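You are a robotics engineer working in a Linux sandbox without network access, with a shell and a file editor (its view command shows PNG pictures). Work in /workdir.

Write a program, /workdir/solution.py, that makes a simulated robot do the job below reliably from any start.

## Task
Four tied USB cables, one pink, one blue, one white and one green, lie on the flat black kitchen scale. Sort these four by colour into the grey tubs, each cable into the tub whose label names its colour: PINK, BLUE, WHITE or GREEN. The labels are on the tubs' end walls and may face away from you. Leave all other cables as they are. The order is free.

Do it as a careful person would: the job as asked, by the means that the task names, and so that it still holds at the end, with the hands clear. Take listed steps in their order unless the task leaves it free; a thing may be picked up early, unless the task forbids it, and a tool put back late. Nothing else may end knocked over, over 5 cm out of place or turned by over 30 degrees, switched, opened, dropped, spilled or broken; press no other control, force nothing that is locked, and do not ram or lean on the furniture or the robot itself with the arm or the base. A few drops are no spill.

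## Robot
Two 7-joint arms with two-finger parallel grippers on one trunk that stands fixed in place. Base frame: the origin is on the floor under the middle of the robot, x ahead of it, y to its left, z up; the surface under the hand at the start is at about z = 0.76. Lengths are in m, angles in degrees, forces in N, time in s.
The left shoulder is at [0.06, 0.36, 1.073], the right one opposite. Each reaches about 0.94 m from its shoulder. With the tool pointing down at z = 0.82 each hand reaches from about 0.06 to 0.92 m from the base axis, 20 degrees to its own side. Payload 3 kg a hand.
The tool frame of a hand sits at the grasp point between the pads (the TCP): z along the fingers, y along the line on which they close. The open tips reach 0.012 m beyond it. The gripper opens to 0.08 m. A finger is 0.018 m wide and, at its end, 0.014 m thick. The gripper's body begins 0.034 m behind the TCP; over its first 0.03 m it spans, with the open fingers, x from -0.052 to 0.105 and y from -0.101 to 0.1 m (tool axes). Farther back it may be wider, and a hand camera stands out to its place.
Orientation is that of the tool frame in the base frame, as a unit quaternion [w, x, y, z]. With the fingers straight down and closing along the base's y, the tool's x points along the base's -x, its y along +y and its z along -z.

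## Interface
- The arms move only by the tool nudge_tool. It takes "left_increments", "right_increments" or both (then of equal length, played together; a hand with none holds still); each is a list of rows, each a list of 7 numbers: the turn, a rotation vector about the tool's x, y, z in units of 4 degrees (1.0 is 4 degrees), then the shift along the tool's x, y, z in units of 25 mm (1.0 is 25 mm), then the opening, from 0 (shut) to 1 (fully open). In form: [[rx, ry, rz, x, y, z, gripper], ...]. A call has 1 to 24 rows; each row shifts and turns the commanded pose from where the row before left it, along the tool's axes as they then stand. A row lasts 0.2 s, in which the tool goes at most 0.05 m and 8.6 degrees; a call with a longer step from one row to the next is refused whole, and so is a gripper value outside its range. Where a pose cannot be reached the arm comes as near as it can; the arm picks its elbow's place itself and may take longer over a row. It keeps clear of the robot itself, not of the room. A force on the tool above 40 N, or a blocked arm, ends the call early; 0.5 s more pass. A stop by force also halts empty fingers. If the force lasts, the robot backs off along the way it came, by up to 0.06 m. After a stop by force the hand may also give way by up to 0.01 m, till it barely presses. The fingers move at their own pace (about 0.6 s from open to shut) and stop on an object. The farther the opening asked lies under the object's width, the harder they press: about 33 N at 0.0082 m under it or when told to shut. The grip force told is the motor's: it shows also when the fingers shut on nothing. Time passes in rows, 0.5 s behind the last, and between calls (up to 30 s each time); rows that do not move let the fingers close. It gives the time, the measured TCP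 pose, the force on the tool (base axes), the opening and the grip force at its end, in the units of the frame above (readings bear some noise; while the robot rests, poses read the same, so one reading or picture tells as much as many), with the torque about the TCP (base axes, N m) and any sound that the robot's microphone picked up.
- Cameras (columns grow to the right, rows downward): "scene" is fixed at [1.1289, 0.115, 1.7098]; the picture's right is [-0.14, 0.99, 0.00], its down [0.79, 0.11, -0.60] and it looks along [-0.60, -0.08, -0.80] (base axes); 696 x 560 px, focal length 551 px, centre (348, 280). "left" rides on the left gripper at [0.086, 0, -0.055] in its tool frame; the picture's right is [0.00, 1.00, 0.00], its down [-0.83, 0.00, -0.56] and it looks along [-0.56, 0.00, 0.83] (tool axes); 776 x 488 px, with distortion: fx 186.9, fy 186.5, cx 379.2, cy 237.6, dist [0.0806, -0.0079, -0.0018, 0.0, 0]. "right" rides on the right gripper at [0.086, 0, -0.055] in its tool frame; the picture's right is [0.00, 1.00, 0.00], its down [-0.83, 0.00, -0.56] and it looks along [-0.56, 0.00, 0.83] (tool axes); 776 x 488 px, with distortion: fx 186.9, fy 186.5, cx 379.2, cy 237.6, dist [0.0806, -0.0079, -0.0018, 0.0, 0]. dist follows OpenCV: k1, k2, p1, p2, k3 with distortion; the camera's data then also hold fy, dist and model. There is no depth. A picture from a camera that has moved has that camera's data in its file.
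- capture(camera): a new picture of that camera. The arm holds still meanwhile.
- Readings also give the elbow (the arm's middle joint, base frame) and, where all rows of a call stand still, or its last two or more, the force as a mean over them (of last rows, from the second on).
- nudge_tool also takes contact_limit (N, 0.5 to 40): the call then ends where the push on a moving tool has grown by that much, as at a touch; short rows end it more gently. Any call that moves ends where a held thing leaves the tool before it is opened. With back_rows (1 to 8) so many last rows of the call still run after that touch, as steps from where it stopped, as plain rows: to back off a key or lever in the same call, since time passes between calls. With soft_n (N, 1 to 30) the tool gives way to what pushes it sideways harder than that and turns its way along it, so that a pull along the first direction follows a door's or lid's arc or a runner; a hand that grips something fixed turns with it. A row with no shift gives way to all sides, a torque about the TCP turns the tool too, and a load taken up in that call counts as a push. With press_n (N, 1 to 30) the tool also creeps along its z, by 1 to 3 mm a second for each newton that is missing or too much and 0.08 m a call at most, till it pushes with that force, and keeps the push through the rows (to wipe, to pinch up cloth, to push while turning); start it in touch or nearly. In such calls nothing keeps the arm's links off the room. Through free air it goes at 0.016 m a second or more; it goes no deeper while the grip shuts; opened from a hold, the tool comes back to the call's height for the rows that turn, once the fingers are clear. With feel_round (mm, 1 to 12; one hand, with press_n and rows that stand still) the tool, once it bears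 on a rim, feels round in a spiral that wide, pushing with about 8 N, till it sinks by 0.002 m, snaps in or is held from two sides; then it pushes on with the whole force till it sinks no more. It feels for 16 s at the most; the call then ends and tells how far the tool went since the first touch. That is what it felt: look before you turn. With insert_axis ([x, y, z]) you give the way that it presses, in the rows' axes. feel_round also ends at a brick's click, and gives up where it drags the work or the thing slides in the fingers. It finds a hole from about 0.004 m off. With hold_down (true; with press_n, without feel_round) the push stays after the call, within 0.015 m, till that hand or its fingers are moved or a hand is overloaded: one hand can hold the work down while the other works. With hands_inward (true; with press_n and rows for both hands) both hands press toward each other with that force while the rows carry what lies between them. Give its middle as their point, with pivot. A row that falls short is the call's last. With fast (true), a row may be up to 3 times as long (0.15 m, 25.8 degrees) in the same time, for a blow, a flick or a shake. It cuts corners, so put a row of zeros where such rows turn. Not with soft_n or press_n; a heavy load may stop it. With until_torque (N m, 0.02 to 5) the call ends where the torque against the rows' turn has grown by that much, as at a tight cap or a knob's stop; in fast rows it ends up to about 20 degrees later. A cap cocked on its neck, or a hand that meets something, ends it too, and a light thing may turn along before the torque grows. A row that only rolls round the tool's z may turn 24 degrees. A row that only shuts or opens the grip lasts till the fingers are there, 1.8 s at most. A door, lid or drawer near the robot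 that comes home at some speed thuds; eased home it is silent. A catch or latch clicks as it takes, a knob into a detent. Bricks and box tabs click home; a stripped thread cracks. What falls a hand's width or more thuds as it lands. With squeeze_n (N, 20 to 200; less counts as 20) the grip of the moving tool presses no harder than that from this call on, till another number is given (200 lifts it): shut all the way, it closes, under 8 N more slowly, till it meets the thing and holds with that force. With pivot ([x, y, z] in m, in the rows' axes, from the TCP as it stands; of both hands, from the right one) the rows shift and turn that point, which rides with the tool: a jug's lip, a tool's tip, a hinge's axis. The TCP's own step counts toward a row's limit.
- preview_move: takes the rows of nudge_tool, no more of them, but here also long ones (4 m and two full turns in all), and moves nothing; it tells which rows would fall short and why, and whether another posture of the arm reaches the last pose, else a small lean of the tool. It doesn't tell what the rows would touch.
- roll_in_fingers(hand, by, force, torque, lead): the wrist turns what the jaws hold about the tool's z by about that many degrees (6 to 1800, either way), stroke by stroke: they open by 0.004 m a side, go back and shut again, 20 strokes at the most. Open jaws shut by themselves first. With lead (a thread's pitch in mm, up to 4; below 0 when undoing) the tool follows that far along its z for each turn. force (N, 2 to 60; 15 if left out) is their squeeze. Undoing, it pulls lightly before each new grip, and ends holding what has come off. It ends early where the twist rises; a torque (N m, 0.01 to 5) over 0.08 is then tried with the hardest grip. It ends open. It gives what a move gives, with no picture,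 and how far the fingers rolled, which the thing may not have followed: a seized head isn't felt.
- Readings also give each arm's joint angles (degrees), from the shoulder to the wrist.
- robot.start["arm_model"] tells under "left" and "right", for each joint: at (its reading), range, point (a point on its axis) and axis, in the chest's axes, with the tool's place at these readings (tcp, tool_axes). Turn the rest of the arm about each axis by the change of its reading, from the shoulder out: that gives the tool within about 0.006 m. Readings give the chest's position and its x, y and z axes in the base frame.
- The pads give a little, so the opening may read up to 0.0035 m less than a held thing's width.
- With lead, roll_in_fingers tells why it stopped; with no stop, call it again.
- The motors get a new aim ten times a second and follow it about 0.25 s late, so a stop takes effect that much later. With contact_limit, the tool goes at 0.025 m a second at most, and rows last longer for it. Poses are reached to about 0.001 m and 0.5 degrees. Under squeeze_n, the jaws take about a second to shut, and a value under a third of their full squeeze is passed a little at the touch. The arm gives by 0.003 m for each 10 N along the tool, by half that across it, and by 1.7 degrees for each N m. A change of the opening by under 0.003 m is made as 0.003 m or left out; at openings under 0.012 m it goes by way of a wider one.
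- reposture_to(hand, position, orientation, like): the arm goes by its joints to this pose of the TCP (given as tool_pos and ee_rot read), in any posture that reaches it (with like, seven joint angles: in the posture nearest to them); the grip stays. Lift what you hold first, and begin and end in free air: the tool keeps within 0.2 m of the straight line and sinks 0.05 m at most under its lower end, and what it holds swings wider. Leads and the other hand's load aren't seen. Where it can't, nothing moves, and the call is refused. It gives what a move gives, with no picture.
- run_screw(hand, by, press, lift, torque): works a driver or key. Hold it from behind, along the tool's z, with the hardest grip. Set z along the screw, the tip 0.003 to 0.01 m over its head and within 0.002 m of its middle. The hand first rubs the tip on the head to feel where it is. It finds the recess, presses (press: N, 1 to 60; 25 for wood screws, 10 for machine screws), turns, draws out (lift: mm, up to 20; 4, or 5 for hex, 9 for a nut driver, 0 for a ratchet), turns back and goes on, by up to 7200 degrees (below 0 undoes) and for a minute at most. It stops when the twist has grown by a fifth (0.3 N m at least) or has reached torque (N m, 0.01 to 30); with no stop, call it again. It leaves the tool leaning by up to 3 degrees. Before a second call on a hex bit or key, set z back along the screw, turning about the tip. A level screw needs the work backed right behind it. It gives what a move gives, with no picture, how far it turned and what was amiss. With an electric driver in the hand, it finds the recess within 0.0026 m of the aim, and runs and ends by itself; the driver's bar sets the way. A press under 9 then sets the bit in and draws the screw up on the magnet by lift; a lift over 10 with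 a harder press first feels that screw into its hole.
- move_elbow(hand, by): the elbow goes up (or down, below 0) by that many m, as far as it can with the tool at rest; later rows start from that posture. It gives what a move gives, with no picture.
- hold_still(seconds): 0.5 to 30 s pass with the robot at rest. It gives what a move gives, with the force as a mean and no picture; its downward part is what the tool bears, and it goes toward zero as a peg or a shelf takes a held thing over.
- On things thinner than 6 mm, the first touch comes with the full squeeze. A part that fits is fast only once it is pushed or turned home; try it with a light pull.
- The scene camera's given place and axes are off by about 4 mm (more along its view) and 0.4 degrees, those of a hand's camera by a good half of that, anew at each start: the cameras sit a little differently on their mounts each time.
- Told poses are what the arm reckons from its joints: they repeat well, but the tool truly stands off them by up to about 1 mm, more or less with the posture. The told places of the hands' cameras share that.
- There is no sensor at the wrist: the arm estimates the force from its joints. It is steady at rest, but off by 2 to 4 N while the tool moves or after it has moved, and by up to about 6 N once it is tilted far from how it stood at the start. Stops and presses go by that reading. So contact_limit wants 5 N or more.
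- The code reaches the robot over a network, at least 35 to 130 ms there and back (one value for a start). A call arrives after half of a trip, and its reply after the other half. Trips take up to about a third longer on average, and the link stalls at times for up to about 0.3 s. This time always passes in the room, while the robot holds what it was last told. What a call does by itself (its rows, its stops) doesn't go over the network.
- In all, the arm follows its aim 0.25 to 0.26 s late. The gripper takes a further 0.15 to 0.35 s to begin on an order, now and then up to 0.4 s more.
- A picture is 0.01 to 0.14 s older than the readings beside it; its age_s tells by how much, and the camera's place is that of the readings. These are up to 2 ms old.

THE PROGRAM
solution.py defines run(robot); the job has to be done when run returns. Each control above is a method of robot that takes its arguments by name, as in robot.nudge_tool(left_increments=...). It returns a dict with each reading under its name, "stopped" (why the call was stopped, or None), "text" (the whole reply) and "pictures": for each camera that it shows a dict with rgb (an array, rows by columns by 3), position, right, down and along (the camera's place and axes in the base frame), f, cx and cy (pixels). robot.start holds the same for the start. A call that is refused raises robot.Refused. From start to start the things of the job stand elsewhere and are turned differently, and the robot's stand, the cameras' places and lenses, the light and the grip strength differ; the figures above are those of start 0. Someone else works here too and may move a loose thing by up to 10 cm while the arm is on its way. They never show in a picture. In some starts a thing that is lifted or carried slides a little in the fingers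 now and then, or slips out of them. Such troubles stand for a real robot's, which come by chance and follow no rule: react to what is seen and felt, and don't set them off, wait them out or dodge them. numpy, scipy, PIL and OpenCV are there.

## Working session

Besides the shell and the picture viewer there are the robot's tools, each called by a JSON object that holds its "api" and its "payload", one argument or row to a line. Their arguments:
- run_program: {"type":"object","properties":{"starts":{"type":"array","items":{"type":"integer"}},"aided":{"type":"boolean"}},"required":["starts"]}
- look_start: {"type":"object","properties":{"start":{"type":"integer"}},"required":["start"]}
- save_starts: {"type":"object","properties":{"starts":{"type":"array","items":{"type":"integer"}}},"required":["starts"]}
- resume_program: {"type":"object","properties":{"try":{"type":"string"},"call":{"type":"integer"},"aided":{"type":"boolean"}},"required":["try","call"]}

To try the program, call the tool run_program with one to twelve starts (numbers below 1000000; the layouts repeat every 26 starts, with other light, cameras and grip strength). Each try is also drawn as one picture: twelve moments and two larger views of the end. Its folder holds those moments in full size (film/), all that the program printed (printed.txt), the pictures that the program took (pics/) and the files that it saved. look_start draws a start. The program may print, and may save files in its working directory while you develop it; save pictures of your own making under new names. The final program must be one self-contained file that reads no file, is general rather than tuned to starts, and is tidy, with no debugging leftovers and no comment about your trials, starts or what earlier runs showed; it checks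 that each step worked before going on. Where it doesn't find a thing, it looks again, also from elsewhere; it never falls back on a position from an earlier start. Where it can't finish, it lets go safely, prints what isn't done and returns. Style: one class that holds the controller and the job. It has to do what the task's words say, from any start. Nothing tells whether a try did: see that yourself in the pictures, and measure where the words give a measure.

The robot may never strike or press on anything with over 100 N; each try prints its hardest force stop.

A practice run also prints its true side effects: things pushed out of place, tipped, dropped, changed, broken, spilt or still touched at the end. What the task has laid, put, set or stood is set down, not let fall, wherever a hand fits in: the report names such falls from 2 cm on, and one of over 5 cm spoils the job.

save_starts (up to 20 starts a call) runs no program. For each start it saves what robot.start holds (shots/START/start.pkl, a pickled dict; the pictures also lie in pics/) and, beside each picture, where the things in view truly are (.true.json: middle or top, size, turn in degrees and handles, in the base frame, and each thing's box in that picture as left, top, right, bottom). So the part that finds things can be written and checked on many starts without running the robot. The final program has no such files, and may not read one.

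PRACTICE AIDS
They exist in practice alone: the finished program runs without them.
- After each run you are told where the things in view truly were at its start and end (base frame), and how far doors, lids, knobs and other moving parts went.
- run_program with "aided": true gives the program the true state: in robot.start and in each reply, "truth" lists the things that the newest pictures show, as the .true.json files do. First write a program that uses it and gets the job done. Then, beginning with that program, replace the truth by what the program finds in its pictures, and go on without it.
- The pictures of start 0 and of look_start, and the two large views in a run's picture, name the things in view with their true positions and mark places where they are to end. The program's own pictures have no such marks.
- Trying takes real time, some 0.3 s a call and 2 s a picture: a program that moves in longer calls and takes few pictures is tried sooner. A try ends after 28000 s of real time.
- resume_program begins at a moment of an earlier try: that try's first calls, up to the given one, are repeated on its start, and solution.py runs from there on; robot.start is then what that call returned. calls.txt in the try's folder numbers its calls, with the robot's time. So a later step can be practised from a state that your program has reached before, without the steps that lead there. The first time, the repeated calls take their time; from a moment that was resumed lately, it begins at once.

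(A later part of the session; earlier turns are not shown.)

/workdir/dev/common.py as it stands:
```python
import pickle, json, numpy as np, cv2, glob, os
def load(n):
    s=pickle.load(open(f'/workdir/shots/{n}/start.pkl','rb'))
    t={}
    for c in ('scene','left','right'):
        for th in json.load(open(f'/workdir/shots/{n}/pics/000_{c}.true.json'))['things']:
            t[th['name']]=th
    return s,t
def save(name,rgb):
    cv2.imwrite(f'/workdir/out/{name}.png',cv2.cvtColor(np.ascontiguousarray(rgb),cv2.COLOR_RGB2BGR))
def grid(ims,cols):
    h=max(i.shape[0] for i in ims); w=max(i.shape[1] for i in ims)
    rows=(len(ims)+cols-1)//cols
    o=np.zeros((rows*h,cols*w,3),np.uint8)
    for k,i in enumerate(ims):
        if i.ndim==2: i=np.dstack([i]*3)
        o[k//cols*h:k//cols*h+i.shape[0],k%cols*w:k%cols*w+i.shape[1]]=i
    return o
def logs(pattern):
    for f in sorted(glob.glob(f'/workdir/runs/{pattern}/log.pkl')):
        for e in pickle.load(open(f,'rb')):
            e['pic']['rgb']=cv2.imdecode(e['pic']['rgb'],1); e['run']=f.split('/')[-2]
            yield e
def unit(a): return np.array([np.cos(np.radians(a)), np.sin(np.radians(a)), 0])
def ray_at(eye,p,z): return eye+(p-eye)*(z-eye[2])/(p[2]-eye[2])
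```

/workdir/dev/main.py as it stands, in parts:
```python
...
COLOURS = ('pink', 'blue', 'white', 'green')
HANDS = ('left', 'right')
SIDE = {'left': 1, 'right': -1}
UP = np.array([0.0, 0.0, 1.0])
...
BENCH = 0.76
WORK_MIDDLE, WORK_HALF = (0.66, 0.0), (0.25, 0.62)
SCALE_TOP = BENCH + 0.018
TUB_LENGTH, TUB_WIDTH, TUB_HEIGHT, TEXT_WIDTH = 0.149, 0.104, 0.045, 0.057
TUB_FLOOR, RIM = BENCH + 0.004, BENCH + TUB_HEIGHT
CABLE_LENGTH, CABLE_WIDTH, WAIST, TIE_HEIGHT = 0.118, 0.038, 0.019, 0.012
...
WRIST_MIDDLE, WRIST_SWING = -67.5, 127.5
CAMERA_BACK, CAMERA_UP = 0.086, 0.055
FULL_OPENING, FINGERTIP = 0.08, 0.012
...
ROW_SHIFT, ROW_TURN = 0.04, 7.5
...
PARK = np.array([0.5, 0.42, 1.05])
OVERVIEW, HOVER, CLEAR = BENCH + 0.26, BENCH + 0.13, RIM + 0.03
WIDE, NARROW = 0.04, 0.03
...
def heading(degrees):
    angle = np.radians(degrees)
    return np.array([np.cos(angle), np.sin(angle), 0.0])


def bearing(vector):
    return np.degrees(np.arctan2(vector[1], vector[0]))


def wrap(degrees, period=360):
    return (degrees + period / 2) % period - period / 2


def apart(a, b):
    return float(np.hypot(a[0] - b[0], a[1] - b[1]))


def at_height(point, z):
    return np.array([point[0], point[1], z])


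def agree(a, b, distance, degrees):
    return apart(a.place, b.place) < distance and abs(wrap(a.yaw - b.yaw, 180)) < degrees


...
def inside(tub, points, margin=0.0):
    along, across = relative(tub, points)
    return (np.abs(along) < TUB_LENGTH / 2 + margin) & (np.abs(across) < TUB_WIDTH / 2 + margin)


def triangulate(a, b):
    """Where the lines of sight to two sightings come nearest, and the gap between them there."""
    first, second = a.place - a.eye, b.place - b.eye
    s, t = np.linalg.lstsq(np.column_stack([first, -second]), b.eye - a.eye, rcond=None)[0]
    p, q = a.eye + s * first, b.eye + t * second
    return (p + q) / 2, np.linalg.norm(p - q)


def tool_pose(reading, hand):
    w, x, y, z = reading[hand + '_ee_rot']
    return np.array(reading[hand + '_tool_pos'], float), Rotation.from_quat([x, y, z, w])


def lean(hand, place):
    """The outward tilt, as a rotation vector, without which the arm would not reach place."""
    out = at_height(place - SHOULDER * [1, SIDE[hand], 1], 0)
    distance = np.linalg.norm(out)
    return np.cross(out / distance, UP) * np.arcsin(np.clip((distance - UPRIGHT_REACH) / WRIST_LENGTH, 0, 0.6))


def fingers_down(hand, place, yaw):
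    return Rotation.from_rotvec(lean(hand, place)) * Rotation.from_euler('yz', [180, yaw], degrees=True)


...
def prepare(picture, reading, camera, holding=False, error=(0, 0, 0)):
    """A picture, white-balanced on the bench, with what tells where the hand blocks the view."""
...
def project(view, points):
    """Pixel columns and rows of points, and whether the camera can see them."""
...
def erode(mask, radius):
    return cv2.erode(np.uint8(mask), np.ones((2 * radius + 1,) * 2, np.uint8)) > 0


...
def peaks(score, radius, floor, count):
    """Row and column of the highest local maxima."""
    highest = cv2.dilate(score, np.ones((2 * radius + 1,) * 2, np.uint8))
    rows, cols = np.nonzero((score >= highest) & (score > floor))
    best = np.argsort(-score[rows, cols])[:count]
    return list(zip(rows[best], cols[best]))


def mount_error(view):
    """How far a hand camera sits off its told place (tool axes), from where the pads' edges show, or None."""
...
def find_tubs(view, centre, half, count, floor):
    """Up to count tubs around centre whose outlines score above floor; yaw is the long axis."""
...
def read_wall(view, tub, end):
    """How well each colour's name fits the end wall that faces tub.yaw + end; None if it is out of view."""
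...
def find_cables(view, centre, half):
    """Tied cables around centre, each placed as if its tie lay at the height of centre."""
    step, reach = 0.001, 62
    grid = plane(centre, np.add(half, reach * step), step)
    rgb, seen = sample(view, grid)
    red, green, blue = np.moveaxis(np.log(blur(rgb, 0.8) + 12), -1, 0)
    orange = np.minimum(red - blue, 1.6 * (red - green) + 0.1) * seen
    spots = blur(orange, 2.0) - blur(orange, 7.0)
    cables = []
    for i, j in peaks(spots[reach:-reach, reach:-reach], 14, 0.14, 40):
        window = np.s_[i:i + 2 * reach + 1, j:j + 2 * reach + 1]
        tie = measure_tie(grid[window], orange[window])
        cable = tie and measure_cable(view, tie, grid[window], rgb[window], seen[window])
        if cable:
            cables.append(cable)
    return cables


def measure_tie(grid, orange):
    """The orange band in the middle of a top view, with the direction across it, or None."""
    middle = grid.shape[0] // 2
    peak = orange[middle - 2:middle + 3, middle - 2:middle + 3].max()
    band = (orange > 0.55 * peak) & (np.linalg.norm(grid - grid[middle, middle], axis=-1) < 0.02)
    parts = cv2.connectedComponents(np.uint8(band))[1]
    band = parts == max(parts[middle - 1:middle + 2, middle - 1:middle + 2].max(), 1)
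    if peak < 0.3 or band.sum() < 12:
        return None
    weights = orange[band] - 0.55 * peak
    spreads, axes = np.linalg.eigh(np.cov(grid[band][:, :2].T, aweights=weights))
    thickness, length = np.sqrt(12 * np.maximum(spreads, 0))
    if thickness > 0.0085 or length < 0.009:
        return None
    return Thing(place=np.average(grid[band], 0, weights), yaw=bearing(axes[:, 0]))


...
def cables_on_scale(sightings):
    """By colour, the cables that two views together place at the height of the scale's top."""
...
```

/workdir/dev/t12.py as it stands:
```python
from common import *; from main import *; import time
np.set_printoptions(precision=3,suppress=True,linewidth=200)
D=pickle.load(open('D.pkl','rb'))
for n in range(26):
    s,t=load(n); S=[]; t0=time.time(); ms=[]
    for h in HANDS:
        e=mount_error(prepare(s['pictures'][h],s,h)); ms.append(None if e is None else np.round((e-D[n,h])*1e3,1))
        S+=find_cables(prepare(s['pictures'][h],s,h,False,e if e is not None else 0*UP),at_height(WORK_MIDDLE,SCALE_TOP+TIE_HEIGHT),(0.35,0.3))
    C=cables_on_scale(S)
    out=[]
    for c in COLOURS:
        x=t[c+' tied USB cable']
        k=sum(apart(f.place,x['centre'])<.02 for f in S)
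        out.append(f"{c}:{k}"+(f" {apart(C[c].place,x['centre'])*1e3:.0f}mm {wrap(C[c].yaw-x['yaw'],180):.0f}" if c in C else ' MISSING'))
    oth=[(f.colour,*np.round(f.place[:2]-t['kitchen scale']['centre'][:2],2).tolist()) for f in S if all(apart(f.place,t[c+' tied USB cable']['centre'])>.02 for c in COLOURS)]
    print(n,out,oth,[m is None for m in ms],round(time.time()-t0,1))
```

View /workdir/out/z.png

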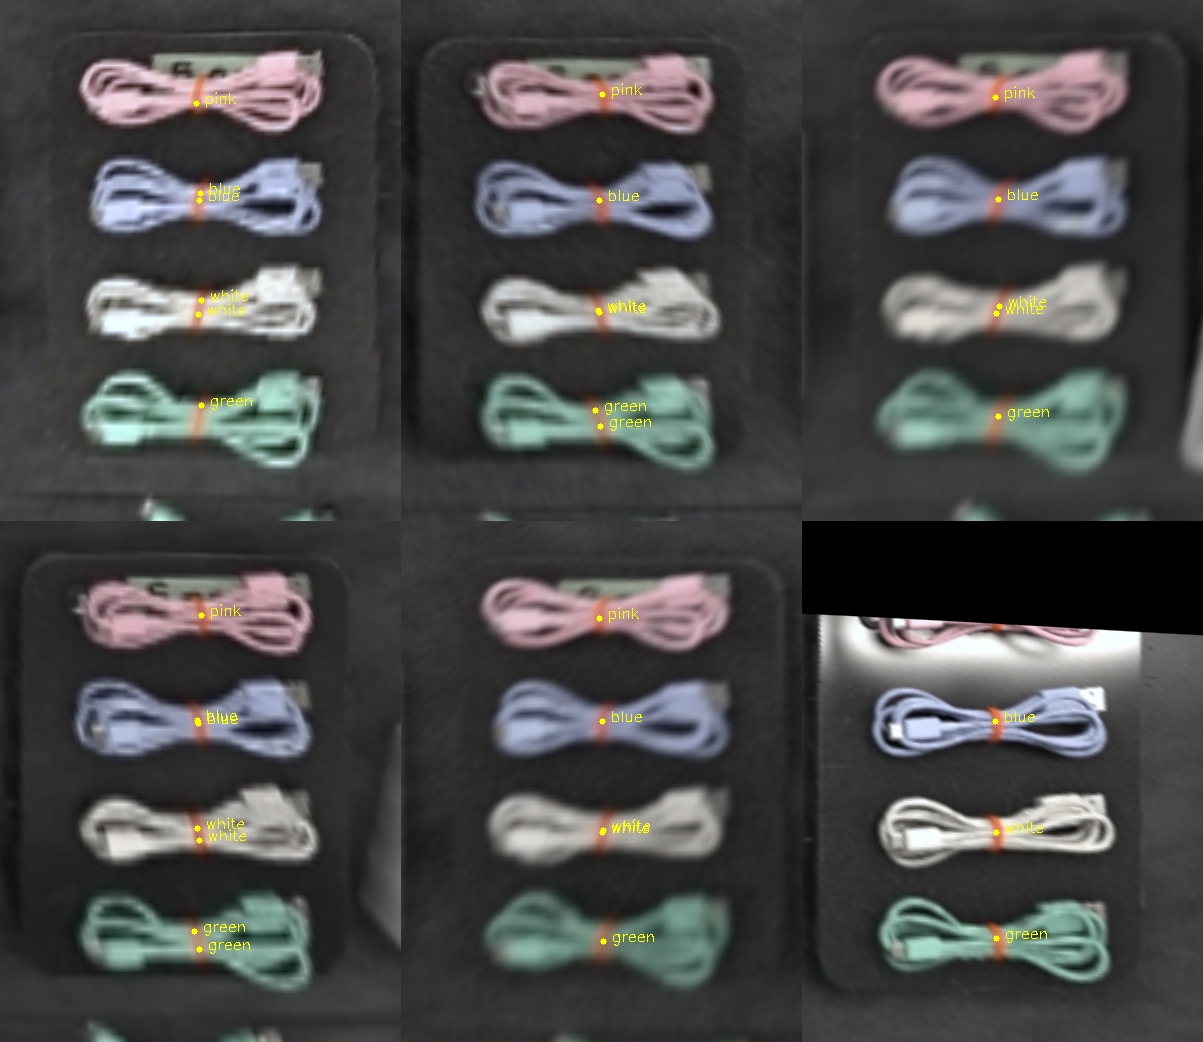

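```bash
cd /workdir/dev; python3 - <<'E'
s=open('main.py').read()
s=s.replace("peaks(spots[reach:-reach, reach:-reach], 14, 0.14, 40)","peaks(spots[reach:-reach, reach:-reach], 21, 0.14, 40)")
s=s.replace("""axis=-1) < 0.02)
    parts = cv2.connectedComponents(np.uint8(band))[1]
    band = parts == max(parts[middle - 1:middle + 2, middle - 1:middle + 2].max(), 1)
""","""axis=-1) < 0.025)
    parts = cv2.connectedComponents(np.uint8(~erode(~band, 2)))[1]
    band &= parts == parts[middle, middle]
""")
s+='''

def lies_in(cable, tub):
    """Whether the whole cable lies within the tub's walls, with its tie well under the rim."""
    ends = cable.place + np.outer((-0.5, 0.5), heading(cable.yaw)) * CABLE_LENGTH
    return inside(tub, ends, 0.003).all() and cable.place[2] < RIM - 0.018


class CableSorter:
    """Controls both arms and does the job."""

    def __init__(self, robot):
        self.robot = robot
        self.reading = robot.start
        self.openings = dict.fromkeys(HANDS, FULL_OPENING)
        self.mount_errors = {hand: [] for hand in HANDS}
        self.parked = set()
        self.tubs = []
        self.labelled = {}
        self.cables = {}
        self.other_cables = []
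        self.sorted = set()
        self.carries = 0

    # Moving

    def tcp(self, hand):
        return tool_pose(self.reading, hand)[0]

    def yaw(self, hand):
        middle = SIDE[hand] * WRIST_MIDDLE
        return middle + wrap(bearing(tool_pose(self.reading, hand)[1].apply([-1, 0, 0])) - middle)

    def wrist_yaw(self, hand, yaw, period=180):
        """Of the yaws that differ from this one by whole periods, the nearest that the wrist can take."""
        middle, now = SIDE[hand] * WRIST_MIDDLE, self.yaw(hand)
        wanted = middle + wrap(yaw - middle, period) + period * np.arange(-1, 2)
        possible = np.clip(wanted, middle - WRIST_SWING, middle + WRIST_SWING)
        return possible[np.argmin(100 * np.abs(wanted - possible) + np.abs(possible - now))]

    def rows(self, hand, place, yaw):
        """Rows for a straight move from where the tool stands."""
        start, rotation = tool_pose(self.reading, hand)
        start_yaw = self.yaw(hand)
        askew = (fingers_down(hand, start, start_yaw).inv() * rotation).as_rotvec()
        shares = np.linspace(0, 1, 41)[:, None]
        leans = [lean(hand, point) for point in start + shares * (place - start)]
        leaning = 40 * np.linalg.norm(np.diff(leans, axis=0), axis=1).max() + np.linalg.norm(askew)
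        turning = abs(yaw - start_yaw) + np.degrees(leaning)
        count = int(max(np.linalg.norm(place - start) / ROW_SHIFT, turning / ROW_TURN)) + 1
        step, rows = (place - start) / count, []
        for i in range(1, count + 1):
            following = (fingers_down(hand, start + i * step, start_yaw + (yaw - start_yaw) * i / count)
                         * Rotation.from_rotvec(askew * (1 - i / count)))
            turn = (rotation.inv() * following).as_rotvec(degrees=True) / 4
            shift = rotation.inv().apply(step) / 0.025
            rows.append([*turn.tolist(), *shift.tolist(), self.openings[hand] / FULL_OPENING])
            rotation = following
        return rows

    def move(self, hand, place, yaw=None, **limits):
        """Takes the tool straight to place; false if it was stopped or could not get there."""
        yaw = self.yaw(hand) if yaw is None else yaw
        self.parked.discard(hand)
        for _ in range(3):
            rows = self.rows(hand, place, yaw)
            for first in range(0, len(rows), 24):
                self.reading = self.robot.nudge_tool(**{hand + '_increments': rows[first:first + 24]}, **limits)
                if self.reading['stopped']:
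                    return False
            miss = np.linalg.norm(self.tcp(hand) - place)
            if miss < 0.0025 and abs(self.yaw(hand) - yaw) < 1.5:
                break
        return miss < 0.006

    def rise(self, hand, z):
        """Goes straight up to z, unless the tool is that high already."""
        return self.tcp(hand)[2] > z - 0.003 or self.move(hand, at_height(self.tcp(hand), z))

    def set_opening(self, hand, opening):
        self.openings[hand] = float(opening)
        self.reading = self.robot.nudge_tool(**{hand + '_increments': [[0] * 6 + [float(opening) / FULL_OPENING]]})

    def holding(self, hand):
        return self.openings[hand] == 0 and self.reading[hand + '_opening'] > 0.003

    def park(self, hand):
        if hand not in self.parked:
            self.rise(hand, HOVER)
            self.move(hand, PARK * [1, SIDE[hand], 1], 0)
            self.parked.add(hand)

    def hand_for(self, place):
        """The hand on that side of the bench, with the other one out of its way."""
        hand, other = HANDS if place[1] > 0 else HANDS[::-1]
        self.park(other)
        return hand

    # Looking

    def view(self, picture, camera):
        if camera not in HANDS:
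            return prepare(picture, self.reading, camera)
        errors = self.mount_errors[camera]
        if len(errors) < 5 and self.reading[camera + '_opening'] > 0.035 and self.tcp(camera)[2] > RIM:
            error = mount_error(prepare(picture, self.reading, camera))
            if error is not None:
                errors.append(error)
        return prepare(picture, self.reading, camera, self.holding(camera), np.median(errors or [np.zeros(3)], 0))

    def look(self, camera):
        return self.view(self.robot.capture(camera=camera)['pictures'][camera], camera)

    def look_from(self, hand, eye, yaw):
        """A picture with the hand's camera at eye, or as near to it as the arm gets."""
        self.rise(hand, CLEAR)
        self.move(hand, eye + CAMERA_BACK * heading(yaw) - CAMERA_UP * UP, yaw)
        return self.look(hand)

    def overviews(self, hand, place):
        """Pictures of the surroundings of place from higher up, from one side after another."""
        for turn, back in ((0, 0.04), (-70, 0.05), (50, 0.1)):
            yaw = SIDE[hand] * turn
            yield self.look_from(hand, at_height(place, OVERVIEW) - back * heading(yaw), yaw)

    def sight_tub(self, view, tub, reach=0.12):
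        """The tub as this view shows it, at its last known place or within reach of it, or None."""
        found = find_tubs(view, tub.place, (0.012, 0.012), 1, 0.55)
        if not found or found[0].score < 0.75:
            found += [seen for seen in find_tubs(view, tub.place, (reach, reach), 3, 0.65)
                      if all(apart(seen.place, other.place) > 0.05 for other in self.tubs if other is not tub)]
        for seen in found:
            seen.yaw = tub.yaw + wrap(seen.yaw - tub.yaw, 180)
        return max(found, key=lambda seen: seen.score - apart(seen.place, tub.place), default=None)

    def follow_tub(self, view, tub):
        """Takes the tub's pose from the view; false if the view does not show the tub."""
        seen = self.sight_tub(view, tub)
        if seen:
            tub.place, tub.yaw = seen.place, seen.yaw
        return bool(seen)

    def search_tub(self, hand, tub):
        return any(self.follow_tub(view, tub) for view in self.overviews(hand, tub.place))

    def sight_cable(self, view, colour, reach=0.12):
        """The cable of this colour that the view shows nearest to its last known place, or None."""
        last = self.cables[colour].place
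        found = [cable for cable in find_cables(view, last, (reach, reach)) if cable.colour == colour
                 and all(apart(cable.place, other.place) > 0.04 for other in self.other_cables)]
        return min(found, key=lambda cable: apart(cable.place, last), default=None)

    def search_cable(self, hand, colour):
        """Looks for a cable farther afield and notes where it shows; false if it shows nowhere."""
        def views():
            yield from self.overviews(hand, self.cables[colour].place)
            self.park(hand)
            yield from (self.look(camera) for camera in HANDS + ('scene',))

        for view in views():
            cable = self.sight_cable(view, colour, 0.3)
            if cable:
                self.cables[colour] = cable
                return True
        return False

    def locate(self, hand, colour):
        """Measures a cable from two close looks, until that confirms where it was taken to be.

        Gives the view from above the cable, or None if the cable was not found.
        """
        self.openings[hand] = WIDE
        for attempt in range(6):
            last = self.cables[colour]
            yaw = self.wrist_yaw(hand, last.yaw)
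            hover = max(HOVER, last.place[2] + 0.09) + CAMERA_UP
            view = self.look_from(hand, at_height(last.place, hover) - 0.036 * heading(yaw), yaw)
            above = self.sight_cable(view, colour)
            if not above:
                if not self.search_cable(hand, colour):
                    return None
                continue
            self.cables[colour] = above
            if not agree(above, last, 0.025, 25):
                continue
            yaw = self.wrist_yaw(hand, above.yaw)
            self.move(hand, at_height(above.place, max(CLEAR, last.place[2] + 0.045)), yaw)
            near = self.sight_cable(self.look(hand), colour, 0.05)
            if near:
                place, gap = triangulate(above, near)
                if gap < 0.004 and BENCH < place[2] < RIM + 0.03:
                    above.place = place
                    if apart(place, last.place) < 0.012 and abs(place[2] - last.place[2]) < 0.005:
                        return view
        return None

    # The job

    def survey(self):
        """Finds the tubs and the cables on the scale, from further places while any is missing."""
        def views():
            for hand in HANDS:
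                yield self.view(self.robot.start['pictures'][hand], hand)
            for x, y in ((0.62, 0.1), (0.62, -0.1), (0.62, -0.33), (0.62, 0.33), (0.5, 0.15), (0.5, -0.15)):
                place = np.array([x, y, OVERVIEW + 0.08])
                yield self.look_from(self.hand_for(place), place - 0.06 * heading(0), 0)

        outlines, sightings, used = [], [], []
        for view in views():
            used.append(view)
            outlines += find_tubs(view, WORK_MIDDLE, WORK_HALF, 6, 0.72)
            sightings += find_cables(view, at_height(WORK_MIDDLE, SCALE_TOP + TIE_HEIGHT), (0.35, 0.35))
            self.tubs = []
            for tub in sorted(outlines, key=lambda tub: apart(tub.eye, tub.place) / 2 - tub.score):
                if len(self.tubs) < len(COLOURS) and all(apart(tub.place, t.place) > TUB_WIDTH for t in self.tubs):
                    self.tubs.append(tub)
            self.cables = cables_on_scale(sightings)
            if len(self.tubs) == len(self.cables) == len(COLOURS):
                break
        self.other_cables = [seen for seen in sightings
                             if all(apart(seen.place, cable.place) > 0.08 for cable in self.cables.values())]
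        return used

    def read_label(self, view, tub, seen):
        """Reads the end walls of a tub, posed as seen, and notes a colour's name that stands out."""
        for end in (0, 180):
            fits = read_wall(view, seen, end)
            if fits:
                (best, colour), (second, _) = sorted(((fit, name) for name, fit in fits.items()), reverse=True)[:2]
                tub.promise[end] += best - 0.45
                if best > 0.7 and best - second > 0.2 and best > self.labelled.get(colour, (0, None))[0]:
                    self.labelled = {name: entry for name, entry in self.labelled.items() if entry[1] is not tub}
                    self.labelled[colour] = best, tub

    def unread(self):
        return [tub for tub in self.tubs if all(tub is not known for _, known in self.labelled.values())]

    def inspect_end(self, tub, end, standoff, height):
        """Puts a camera before an end wall and reads it, following the tub if it has been moved."""
        hand = self.hand_for(tub.place)
        for _ in range(3):
            last = Thing(place=tub.place, yaw=tub.yaw)
            eye = at_height(tub.place, RIM + height) + (TUB_LENGTH / 2 + standoff) * heading(tub.yaw + end)
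            view = self.look_from(hand, eye, self.wrist_yaw(hand, tub.yaw + end + 180, 360))
            in_view = self.follow_tub(view, tub)
            self.read_label(view, tub, tub)
            if all(tub is not other for other in self.unread()):
                return
            if not in_view:
                self.search_tub(hand, tub)
            if agree(tub, last, 0.015, 10):
                return

    def read_labels(self, views):
        """Tells which tub is which: from the pictures at hand, then from close by."""
        views = views + [self.view(self.robot.start['pictures']['scene'], 'scene')]
        for tub in self.tubs:
            tub.promise = {0: 0.0, 180: 0.0}
            for view in views:
                for seen in find_tubs(view, tub.place, (0.021, 0.021), 1, 0.6):
                    seen.yaw = tub.yaw + wrap(seen.yaw - tub.yaw, 180)
                    self.read_label(view, tub, seen)
        for standoff, height in ((0.06, 0.1), (0.035, 0.095), (0.1, 0.13)):
            for tub in sorted(self.unread(), key=lambda tub: tub.place[1]):
                for end in sorted(tub.promise, key=tub.promise.get, reverse=True):
                    if any(tub is other for other in self.unread()):
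                        self.inspect_end(tub, end, standoff, height)
        missing = set(COLOURS) - set(self.labelled)
        if len(missing) == len(self.unread()) == 1:
            self.labelled[missing.pop()] = 0, self.unread()[0]

    def support(self, cable):
        """The height of what the cable lies on, and whether it lies flat on it."""
        measured = cable.place[2] - TIE_HEIGHT
        in_tub = any(inside(tub, cable.place) for tub in self.tubs)
        for level in (TUB_FLOOR,) if in_tub else (BENCH, SCALE_TOP):
            if abs(measured - level) < 0.005:
                return level, True
        return measured, False

    def pick(self, hand, colour):
        """Grips the cable at its tie; gives how far it may hang below the TCP, or None."""
        cable = self.cables[colour]
        level, flat = self.support(cable)
        yaw = self.wrist_yaw(hand, cable.yaw)
        z = level + FINGERTIP + 0.002 + WIDE / 2 * np.linalg.norm(lean(hand, cable.place))
        self.move(hand, at_height(cable.place, self.tcp(hand)[2]), yaw)
        self.move(hand, at_height(cable.place, z), yaw, contact_limit=7)
        if self.tcp(hand)[2] < z + 0.004:
            self.set_opening(hand, 0)
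            if 0.008 < self.reading[hand + '_opening'] < 0.028:
                return self.tcp(hand)[2] - (level if flat else BENCH)
            self.set_opening(hand, NARROW)
        self.rise(hand, CLEAR)
        return None

    def carry(self, hand, colour, place, yaw=None):
        """Moves the held cable, keeping note of where it is; false once it has left the fingers."""
        for _ in range(2):
            arrived = self.move(hand, place, yaw)
            self.cables[colour] = Thing(place=at_height(self.tcp(hand), BENCH + TIE_HEIGHT), yaw=self.yaw(hand))
            if arrived:
                break
            self.reading = self.robot.hold_still(seconds=1)
            if not self.holding(hand):
                break
        return self.holding(hand)

    def bring_over(self, hand, colour, tub, z):
        """Holds the cable over the tub's middle, until two looks in a row show the tub right there."""
        confirmed = 0
        for _ in range(8):
            last = Thing(place=tub.place, yaw=tub.yaw)
            if not self.carry(hand, colour, at_height(tub.place, z), self.wrist_yaw(hand, tub.yaw)):
                return False
            in_view = self.follow_tub(self.look(hand), tub) or self.search_tub(hand, tub)
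            confirmed = confirmed + 1 if in_view and agree(tub, last, 0.007, 5) else 0
            if confirmed == 2:
                break
        return self.carry(hand, colour, at_height(tub.place, z), self.wrist_yaw(hand, tub.yaw))

    def set_down(self, hand):
        """Lowers what the hand holds till it bears on something, lets go and rises."""
        lowest = TUB_FLOOR + FINGERTIP - 0.002
        for limit in (6, 9):
            if self.tcp(hand)[2] > lowest + 0.014:
                self.move(hand, at_height(self.tcp(hand), lowest), contact_limit=limit)
        self.set_opening(hand, NARROW)
        self.rise(hand, CLEAR)

    def sort(self, colour):
        """Gets a cable into its tub; true once the pictures show it lying there."""
        tub = self.labelled[colour][1]
        hand = self.hand_for(tub.place)
        for attempt in range(6):
            view = self.locate(hand, colour)
            if not view:
                return False
            cable = self.cables[colour]
            if inside(tub, cable.place, 0.03):
                self.follow_tub(view, tub)
            if lies_in(cable, tub):
                return True
            hang = attempt < 5 and self.pick(hand, colour)
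            if hang:
                self.carries += 1
                z = CLEAR + hang
                if self.carry(hand, colour, at_height(cable.place, z)) and self.bring_over(hand, colour, tub, z):
                    self.cables[colour].place[2] = TUB_FLOOR + TIE_HEIGHT
                    self.set_down(hand)
        return False

    def sort_all(self):
        """Sorts, the outer tub of each side first, and goes round again till a round changes nothing."""
        def turn(colour):
            y = self.labelled[colour][1].place[1]
            return y < 0, -abs(y)

        order = sorted(set(self.labelled) & set(self.cables), key=turn)
        for _ in range(4):
            carries = self.carries
            self.sorted = {colour for colour in order if self.sort(colour)}
            if self.carries == carries:
                break
            order.reverse()

    def finish(self):
        """Sets down what a hand may still hold, takes both hands clear and tells what is not done."""
        try:
            for hand in HANDS:
                if self.holding(hand):
                    self.set_down(hand)
                self.park(hand)
        except self.robot.Refused as refusal:
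            print('Could not take the hands clear:', refusal)
        for colour in COLOURS:
            if colour not in self.cables:
                print(f'Not done: found no {colour} cable on the scale.')
            elif colour not in self.labelled:
                print(f'Not done: found no tub marked {colour.upper()}.')
            elif colour not in self.sorted:
                print(f'Not done: the {colour} cable is not seen lying in its tub.')
        if len(self.sorted) == len(COLOURS):
            print('Done: each of the four cables lies in its tub.')

    def run(self):
        try:
            self.read_labels(self.survey())
            self.sort_all()
        except self.robot.Refused as refusal:
            print('The robot refused a call:', refusal)
        self.finish()


def run(robot):
    CableSorter(robot).run()
'''
open('main.py','w').write(s)
E
cat > harness.py <<'E'


import pickle, time
class Dev(CableSorter):
    def __init__(s, robot):
        super().__init__(robot); s.log = []; s.T = {t['name']: t for t in robot.start.get('truth', [])}; s.n = 0; s.tag = ''; s.lines = []
        for name in ('nudge_tool', 'capture', 'hold_still'): s.spy(name)
    def spy(s, name):
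        f = getattr(s.robot, name)
        def g(**kw):
            r = f(**kw); s.n += 1
            if name == 'capture':
                for t in r.get('truth', []):
                    o = s.T.get(t['name'])
                    if o and ('tub' in t['name'] or t['name'] == 'kitchen scale') and apart(o['centre'], t['centre']) > 0.003: s.say('!! moved', t['name'], o['centre'], o['yaw'], t['centre'], t['yaw'])
                    s.T[t['name']] = t
                c = kw['camera']; p = dict(r['pictures'][c]); p['rgb'] = cv2.imencode('.png', p['rgb'])[1]
                s.log.append(dict(tag=s.tag, n=s.n, cam=c, pic=p, truth=dict(s.T), read={k: v for k, v in s.reading.items() if k not in ('pictures', 'truth')}, holding=c in HANDS and s.holding(c), error=np.median(s.mount_errors.get(c) or [np.zeros(3)], 0)))
            elif r['stopped']:
                h = 'left' if 'left_increments' in kw else 'right'
                s.say('.. stop' if 'contact_limit' in kw else '!! stop', r['stopped'], r[h + '_tool_pos'], r[h + '_opening'])
            return r
        setattr(s.robot, name, g)
    def say(s, *a):
        s.lines.append(' '.join([f"#{s.n} t={s.reading['time_s']:.0f}", str(s.tag)] + [str(np.round(x, 4)) if isinstance(x, (float, np.ndarray, np.floating)) else str(x) for x in a]))
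    def move(s, hand, place, yaw=None, **kw):
        n = s.n; ok = super().move(hand, place, yaw, **kw)
        s.say('.. move' if ok or kw else '!! move', hand, place, yaw, 'calls', s.n - n, 'err', (s.tcp(hand) - place) * 1e3)
        return ok
    def read_labels(s, views):
        s.tag = ('label', ''); s.say('.. survey', len(views), [(t.place.round(3), t.yaw, round(t.score, 2)) for t in s.tubs], {c: k.place.round(3) for c, k in s.cables.items()})
        super().read_labels(views)
        s.say('.. labels', {c: (round(f, 2), t.place.round(3)) for c, (f, t) in s.labelled.items()})
        for c, (f, t) in s.labelled.items():
            x = s.T.get('tub marked ' + c.upper())
            if f == 0 or x and apart(x['centre'], t.place) > 0.01: s.say('!! label', c, f, t.place, x and x['centre'])
    def follow_tub(s, view, tub):
        ok = super().follow_tub(view, tub)
        xs = [x for n, x in s.T.items() if 'tub' in n]
        if xs:
            x = min(xs, key=lambda x: apart(x['centre'], tub.place)); e, a = apart(x['centre'], tub.place), wrap(x['yaw'] + 90 - tub.yaw, 180)
            s.say('.. tub' if ok and e < 0.006 and abs(a) < 4 else '!! tub', x['name'], ok, e, a)
        else: s.say('.. tub' if ok else '!! tub', ok, tub.place, tub.yaw)
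        return ok
    def search_cable(s, hand, colour):
        ok = super().search_cable(hand, colour); s.say('!! search', ok, s.cables[colour].place); return ok
    def locate(s, hand, colour):
        s.tag = ('locate', colour); n = len(s.log); v = super().locate(hand, colour); k = s.cables[colour]; x = s.T.get(colour + ' tied USB cable')
        s.say('.. locate' if v and len(s.log) - n == 2 else '!! locate', bool(v), len(s.log) - n, k.place, round(k.yaw), x and (x['centre'], x['yaw'], x['tilt']))
        return v
    def pick(s, hand, colour):
        s.tag = ('pick', colour); r = super().pick(hand, colour); s.say('.. pick' if r else '!! pick', r, s.reading[hand + '_opening']); return r
    def bring_over(s, hand, colour, tub, z):
        s.tag = ('overtub', colour); n = len(s.log); r = super().bring_over(hand, colour, tub, z); x = s.T.get(colour + ' tied USB cable')
        s.say('.. over' if r and len(s.log) - n == 2 else '!! over', r, len(s.log) - n, s.reading[hand + '_opening'], x and (tool_pose(s.reading, hand)[1].inv().apply(x['centre'] - s.tcp(hand)).round(4), x['tilt'])); return r

def run(robot):
    d = Dev(robot)
    try: d.run()
    finally:
        pickle.dump(d.log, open('log.pkl', 'wb')); open('trace.txt', 'w').write('\n'.join(d.lines))
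        print('\n'.join(l for l in d.lines if '!!' in l)); print('calls', d.n, 'pics', len(d.log), 't', d.reading['time_s'])
E
cat > build.sh <<'E'
#!/bin/sh
cd /workdir/dev; cat main.py "$@" > ../solution.py; python3 -m pyflakes main.py 2>/dev/null; python3 -m py_compile ../solution.py
E
chmod +x build.sh; ./build.sh harness.py; python3 t12.py | cut -c1-150 | head -30; rm -rf /workdir/__pycache__
```

```text
0 ['pink:2 4mm -1', 'blue:2 1mm 0', 'white:2 1mm 2', 'green:2 2mm -7'] [] [False, False] 1.2
1 ['pink:2 7mm -7', 'blue:2 2mm 1', 'white:2 1mm -1', 'green:2 1mm -7'] [] [False, False] 1.2
2 ['pink:2 5mm -5', 'blue:2 1mm -1', 'white:2 3mm 3', 'green:2 4mm -1'] [('white', 0.36, 0.2)] [False, False] 1.2
3 ['pink:2 4mm 1', 'blue:2 3mm 0', 'white:2 2mm 3', 'green:2 0mm -7'] [] [False, False] 1.0
4 ['pink:2 4mm 0', 'blue:2 2mm 1', 'white:2 3mm 3', 'green:2 3mm -6'] [] [False, False] 1.1
5 ['pink:2 3mm -0', 'blue:2 3mm 1', 'white:2 2mm 2', 'green:2 1mm -9'] [] [False, False] 1.0
6 ['pink:2 2mm -3', 'blue:2 1mm -2', 'white:2 1mm 1', 'green:2 4mm 0'] [] [False, False] 1.0
7 ['pink:2 4mm -3', 'blue:2 1mm 1', 'white:2 2mm 1', 'green:2 3mm -4'] [] [False, False] 1.0
8 ['pink:2 4mm -4', 'blue:2 1mm 4', 'white:2 2mm 3', 'green:2 2mm -7'] [] [False, False] 1.3
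9 ['pink:2 4mm -3', 'blue:2 1mm 1', 'white:2 1mm 3', 'green:2 1mm -7'] [] [False, False] 1.1
10 ['pink:2 5mm -0', 'blue:2 2mm 0', 'white:2 3mm 2', 'green:3 1mm -8'] [] [False, False] 1.1
11 ['pink:2 4mm -5', 'blue:2 0mm 3', 'white:2 1mm 2', 'green:2 2mm -6'] [] [False, False] 1.1
12 ['pink:2 5mm -4', 'blue:2 1mm -1', 'white:2 2mm 2', 'green:2 4mm 0'] [] [False, False] 1.1
13 ['pink:2 4mm -2', 'blue:2 2mm -2', 'white:2 4mm 3', 'green:2 1mm -8'] [] [False, False] 1.1
14 ['pink:2 4mm -3', 'blue:2 2mm 1', 'white:2 3mm 6', 'green:2 1mm -7'] [] [False, False] 1.0
15 ['pink:2 5mm 0', 'blue:2 3mm -1', 'white:2 2mm 2', 'green:2 2mm -6'] [('white', 0.36, 0.2)] [False, False] 1.2
16 ['pink:2 3mm -0', 'blue:2 0mm 1', 'white:2 1mm 2', 'green:2 1mm -8'] [] [False, False] 1.1
17 ['pink:2 4mm -2', 'blue:2 2mm 1', 'white:2 2mm 0', 'green:2 1mm -6'] [] [False, False] 1.2
18 ['pink:2 7mm -5', 'blue:2 3mm 3', 'white:2 1mm 3', 'green:2 0mm -7'] [] [False, False] 1.2
19 ['pink:2 2mm -2', 'blue:2 1mm 1', 'white:2 2mm 1', 'green:2 2mm -9'] [] [False, False] 1.2
20 ['pink:2 3mm -3', 'blue:2 2mm -3', 'white:2 2mm 1', 'green:2 1mm -7'] [] [False, False] 1.0
21 ['pink:1 MISSING', 'blue:2 1mm 2', 'white:2 2mm 1', 'green:2 2mm -7'] [] [False, False] 1.1
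22 ['pink:2 3mm 0', 'blue:2 1mm 2', 'white:2 2mm 1', 'green:2 1mm -6'] [] [False, False] 1.3
23 ['pink:2 3mm -1', 'blue:2 2mm 1', 'white:2 1mm 2', 'green:2 0mm -7'] [] [False, False] 1.3
24 ['pink:2 4mm -3', 'blue:2 1mm 2', 'white:2 2mm 3', 'green:2 2mm -8'] [] [False, False] 1.2
25 ['pink:2 4mm -1', 'blue:2 3mm 2', 'white:2 1mm 4', 'green:2 2mm -7'] [('pink', 0.42, -0.05)] [False, False] 1.3
```

{"api": "run_program", "payload": {
  "starts": [6,21],
  "aided": true
}}

```text
start 6: the program ran to its end; ended at 195 s after 151 calls; force stops 0; side effects: none; picture: runs/005_start6/film.png
truly, at the start (base frame, m): pink tied USB cable middle [0.595, 0.001, 0.786], turned -90.0 degrees; tub marked PINK middle [0.712, 0.411, 0.782], turned 61.0 degrees; blue tied USB cable middle [0.65, 0.0, 0.785], turned -90.0 degrees; tub marked BLUE middle [0.683, 0.222, 0.782], turned 16.0 degrees; white tied USB cable middle [0.706, 0.001, 0.785], turned -90.0 degrees; tub marked WHITE middle [0.7, -0.18, 0.782], turned -90.0 degrees; green tied USB cable middle [0.761, 0.0, 0.785], turned -90.0 degrees; tub marked GREEN middle [0.709, -0.343, 0.782], turned 61.0 degrees; kitchen scale tare button middle [0.594, -0.055, 0.779], slid to -0.0 (shut 0.0, open 0.002); kitchen scale middle [0.68, 0.0, 0.769], turned -90.0 degrees
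truly, at the end (base frame, m): pink tied USB cable middle [0.71, 0.408, 0.771], turned -31.0 degrees; tub marked PINK middle [0.712, 0.411, 0.782], turned 61.0 degrees; blue tied USB cable middle [0.681, 0.221, 0.771], turned -73.0 degrees; tub marked BLUE middle [0.683, 0.222, 0.782], turned 16.0 degrees; white tied USB cable middle [0.71, -0.179, 0.771], turned 178.0 degrees; tub marked WHITE middle [0.7, -0.18, 0.782], turned -90.0 degrees; green tied USB cable middle [0.711, -0.342, 0.771], turned 153.0 degrees; tub marked GREEN middle [0.709, -0.343, 0.782], turned 61.0 degrees
truly, parts that move: kitchen scale tare button slides from 0 (shut) to 2 (open) mm: -0 at the start, -0 to -0 on the way, -0 at the end; soldering heat dial turns from 0 (shut) to 270 (open) degrees: 0 at the start, 0 to 0 on the way, 0 at the end; holder jaw slides from 0 (shut) to 30 (open) mm: -0 at the start, -0 to -0 on the way, -0 at the end; straight tweezers leaf turns from 0 (shut) to 3 (open) degrees: -0 at the start, -0 to -0 on the way, -0 at the end
Done: each of the four cables lies in its tub.
#68 t=98 ('locate', 'green') !! tub tub marked GREEN True 0.0416 0.0
#74 t=106 ('overtub', 'green') !! tub tub marked GREEN False 0.0416 0.0
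#81 t=115 ('overtub', 'green') !! over True 4 0.0192 (array([-0.0014,  0.0015,  0.0068]), 0)
#108 t=148 ('locate', 'white') !! tub tub marked WHITE True 0.032 0.0
#114 t=155 ('overtub', 'white') !! tub tub marked WHITE False 0.032 0.0
#117 t=162 ('overtub', 'white') !! tub tub marked WHITE True 0.0185 0.0
#119 t=163 ('overtub', 'white') !! tub tub marked WHITE True 0.008 0.0
#121 t=164 ('overtub', 'white') !! tub tub marked WHITE True 0.0126 0.0
#123 t=166 ('overtub', 'white') !! tub tub marked WHITE True 0.008 0.0
#124 t=167 ('overtub', 'white') !! over True 5 0.0186 (array([-0.0066,  0.0035,  0.0072]), 1)
calls 151 pics 46 t 195.3

start 21: the program ran to its end; ended at 734 s after 609 calls; force stops 0; side effects: none; picture: runs/005_start21/film.png
truly, at the start (base frame, m): pink tied USB cable middle [0.495, 0.051, 0.786], turned -90.0 degrees; tub marked PINK middle [0.58, 0.44, 0.782], turned 5.0 degrees; blue tied USB cable middle [0.55, 0.05, 0.785], turned -90.0 degrees; tub marked BLUE middle [0.607, 0.274, 0.782], turned 89.0 degrees; white tied USB cable middle [0.606, 0.051, 0.785], turned -90.0 degrees; tub marked WHITE middle [0.6, -0.13, 0.782], turned -90.0 degrees; green tied USB cable middle [0.661, 0.051, 0.785], turned -90.0 degrees; tub marked GREEN middle [0.583, -0.296, 0.782], turned 5.0 degrees; glass dipping dish middle [0.8, -0.085, 0.77], turned -90.0 degrees; soldering iron cord middle [0.845, -0.219, 0.768]; green small USB plug middle [0.737, 0.016, 0.764], turned -122.0 degrees; loose orange rubber ring middle [0.807, -0.025, 0.761]; kitchen scale tare button middle [0.494, -0.005, 0.779], slid to -0.0 (shut 0.0, open 0.002); kitchen scale middle [0.58, 0.05, 0.769], turned -90.0 degrees; blue small USB plug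 middle [0.854, -0.025, 0.764], turned -112.0 degrees; green untied USB cable middle [0.789, 0.05, 0.764]
truly, at the end (base frame, m): pink tied USB cable middle [0.577, 0.44, 0.771], turned -86.0 degrees; tub marked PINK middle [0.58, 0.44, 0.782], turned 5.0 degrees; blue tied USB cable middle [0.62, 0.214, 0.771], turned -2.0 degrees; tub marked BLUE middle [0.62, 0.216, 0.782], turned 89.0 degrees; white tied USB cable middle [0.612, -0.131, 0.771], turned -4.0 degrees; tub marked WHITE middle [0.602, -0.13, 0.782], turned -90.0 degrees; green tied USB cable middle [0.582, -0.295, 0.771], turned -81.0 degrees; tub marked GREEN middle [0.584, -0.296, 0.782], turned 5.0 degrees; holder jaw middle [0.804, 0.318, 0.776], slid to -0.0 (shut 0.0, open 0.03); copper wool tip cleaner middle [0.77, 0.243, 0.776], turned -90.0 degrees; rosin dish middle [0.811, 0.373, 0.763], turned -90.0 degrees; circuit board holder middle [0.805, 0.317, 0.769], turned -112.0 degrees
truly, parts that move: kitchen scale tare button slides from 0 (shut) to 2 (open) mm: -0 at the start, -0 to -0 on the way, -0 at the end; holder jaw slides from 0 (shut) to 30 (open) mm: -0 at the start, -0 to -0 on the way, -0 at the end; soldering heat dial turns from 0 (shut) to 270 (open) degrees: 0 at the start, 0 to 0 on the way, 0 at the end; soldering station switch turns from -12 (shut) to 12 (open) degrees: -12 at the start, -12 to -12 on the way, -12 at the end
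ub', 'green') !! over True 4 0.0191 (array([-0.0038,  0.0011,  0.0059]), 0)
#421 t=517 ('locate', 'green') !! tub tub marked GREEN True 0.0387 1.0
#427 t=524 ('overtub', 'green') !! tub tub marked GREEN False 0.0387 1.0
#434 t=533 ('overtub', 'green') !! over True 4 0.0206 (array([-0.0048, -0.0001,  0.0069]), 0)
#441 t=541 ('locate', 'green') !! tub tub marked GREEN True 0.0342 0.0
#445 t=546 ('locate', 'white') !! tub tub marked WHITE True 0.039 1.0
#451 t=553 ('overtub', 'white') !! tub tub marked WHITE True 0.0175 -2.0
#458 t=557 ('overtub', 'white') !! over True 4 0.0177 (array([ 0.0007, -0.0025,  0.0084]), 1)
#465 t=565 ('locate', 'white') !! tub tub marked WHITE True 0.0355 0.0
#471 t=572 ('overtub', 'white') !! tub tub marked WHITE False 0.0355 0.0
#473 t=578 ('overtub', 'white') !! tub tub marked WHITE True 0.0175 -2.0
#475 t=580 ('overtub', 'white') !! tub tub marked WHITE True 0.01 0.0
#477 t=581 ('overtub', 'white') !! tub tub marked WHITE True 0.01 0.0
#479 t=582 ('overtub', 'white') !! tub tub marked WHITE True 0.01 0.0
#480 t=583 ('overtub', 'white') !! over True 5 0.0177 (array([-0.    ,  0.    ,  0.0074]), 0)
#495 t=598 ('locate', 'green') !! tub tub marked GREEN True 0.0327 -2.0
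#501 t=605 ('overtub', 'green') !! tub tub marked GREEN True 0.013 -1.0
#508 t=609 ('overtub', 'green') !! over True 4 0.02 (array([-0.0047, -0.0002,  0.007 ]), 0)
#515 t=617 ('locate', 'green') !! tub tub marked GREEN True 0.0372 1.0
#521 t=624 ('overtub', 'green') !! tub tub marked GREEN False 0.0372 1.0
#528 t=634 ('overtub', 'green') !! over True 4 0.0203 (array([-0.0064,  0.0009,  0.0064]), 0)
#535 t=642 ('locate', 'green') !! tub tub marked GREEN True 0.0357 1.0
#541 t=649 ('overtub', 'green') !! tub tub marked GREEN False 0.0357 1.0
#543 t=653 ('overtub', 'green') !! tub tub marked GREEN True 0.007 -4.0
#550 t=659 ('overtub', 'green') !! over True 5 0.0191 (array([-0.0033,  0.0009,  0.0074]), 0)
#557 t=667 ('locate', 'green') !! tub tub marked GREEN True 0.0372 1.0
#563 t=674 ('overtub', 'green') !! tub tub marked GREEN False 0.0372 1.0
#570 t=684 ('overtub', 'green') !! over True 4 0.0191 (array([-0.0016,  0.0015,  0.0077]), 0)
#577 t=691 ('locate', 'green') !! tub tub marked GREEN True 0.0357 0.0
#583 t=698 ('overtub', 'green') !! tub tub marked GREEN False 0.0357 0.0
#590 t=708 ('overtub', 'green') !! over True 4 0.02 (array([-0.0038, -0.0004,  0.0088]), 1)
#597 t=716 ('locate', 'green') !! tub tub marked GREEN True 0.0342 -2.0
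calls 609 pics 192 t 734.1
```

```bash
cd /workdir/dev; grep -n 'moved' ../runs/005*/trace.txt | cut -c1-200; cat > t14.py <<'E'
from common import *; from main import *; import sys
def draw(V,tub,col,im):
    for z in (RIM,BENCH):
        P=[at_height(tub.place,z)+heading(tub.yaw)*a*TUB_LENGTH/2+heading(tub.yaw+90)*b*TUB_WIDTH/2 for a,b in ((1,1),(1,-1),(-1,-1),(-1,1),(1,1))]
        pts=np.vstack([np.linspace(P[i],P[i+1],20) for i in range(4)]); u,v,_=project(V,pts)
        for x,y in zip(u,v): cv2.circle(im,(int(x),int(y)),1,col,-1)
if __name__=='__main__':
  ims=[]
  want={'005_start6':(66,72,74,106,114,119,121),'005_start21':(443,)}
  for e in logs('005*'):
    if e['n'] in want[e['run']]:
        V=prepare(e['pic'],e['read'],e['cam'],e['holding'],e['error']); x=e['truth']['tub marked '+e['tag'][1].upper()]
        im=e['pic']['rgb'].copy()
        a=find_tubs(V,x['centre'],(.006,.006),1,-9); b=find_tubs(V,x['centre'],(.12,.12),3,0)
        print(e['n'],[(round(apart(t.place,x['centre'])*1e3),round(t.score,2)) for t in a+b], round(V['bench'],2))
        draw(V,Thing(place=x['centre'],yaw=x['yaw']+90),(0,255,0),im); draw(V,b[0],(255,0,0),im); ims.append(im)
  save('z',grid(ims,2))
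E
python3 t14.py
```

```text
../runs/005_start21/trace.txt:12:#12 t=29 ('label', '') !! moved tub marked BLUE [0.607, 0.274, 0.782] 89.0 [0.62, 0.216, 0.782] 89.0
443 [(1, 0.67), (38, 0.73), (72, 0.27), (127, 0.29)] 4.39
66 [(0, 0.42), (41, 0.66), (159, 0.27), (59, 0.2)] 4.41
74 [(2, 0.45), (14, 0.46), (138, 0.33), (75, 0.23)] 4.37
106 [(2, 0.46), (32, 0.71), (124, 0.26), (63, 0.18)] 4.48
114 [(11, 0.57), (10, 0.57), (168, 0.3), (143, 0.22)] 4.43
119 [(3, 0.75), (9, 0.78), (62, 0.41), (172, 0.26)] 4.19
121 [(2, 0.78), (12, 0.77), (86, 0.29), (176, 0.29)] 4.17
```

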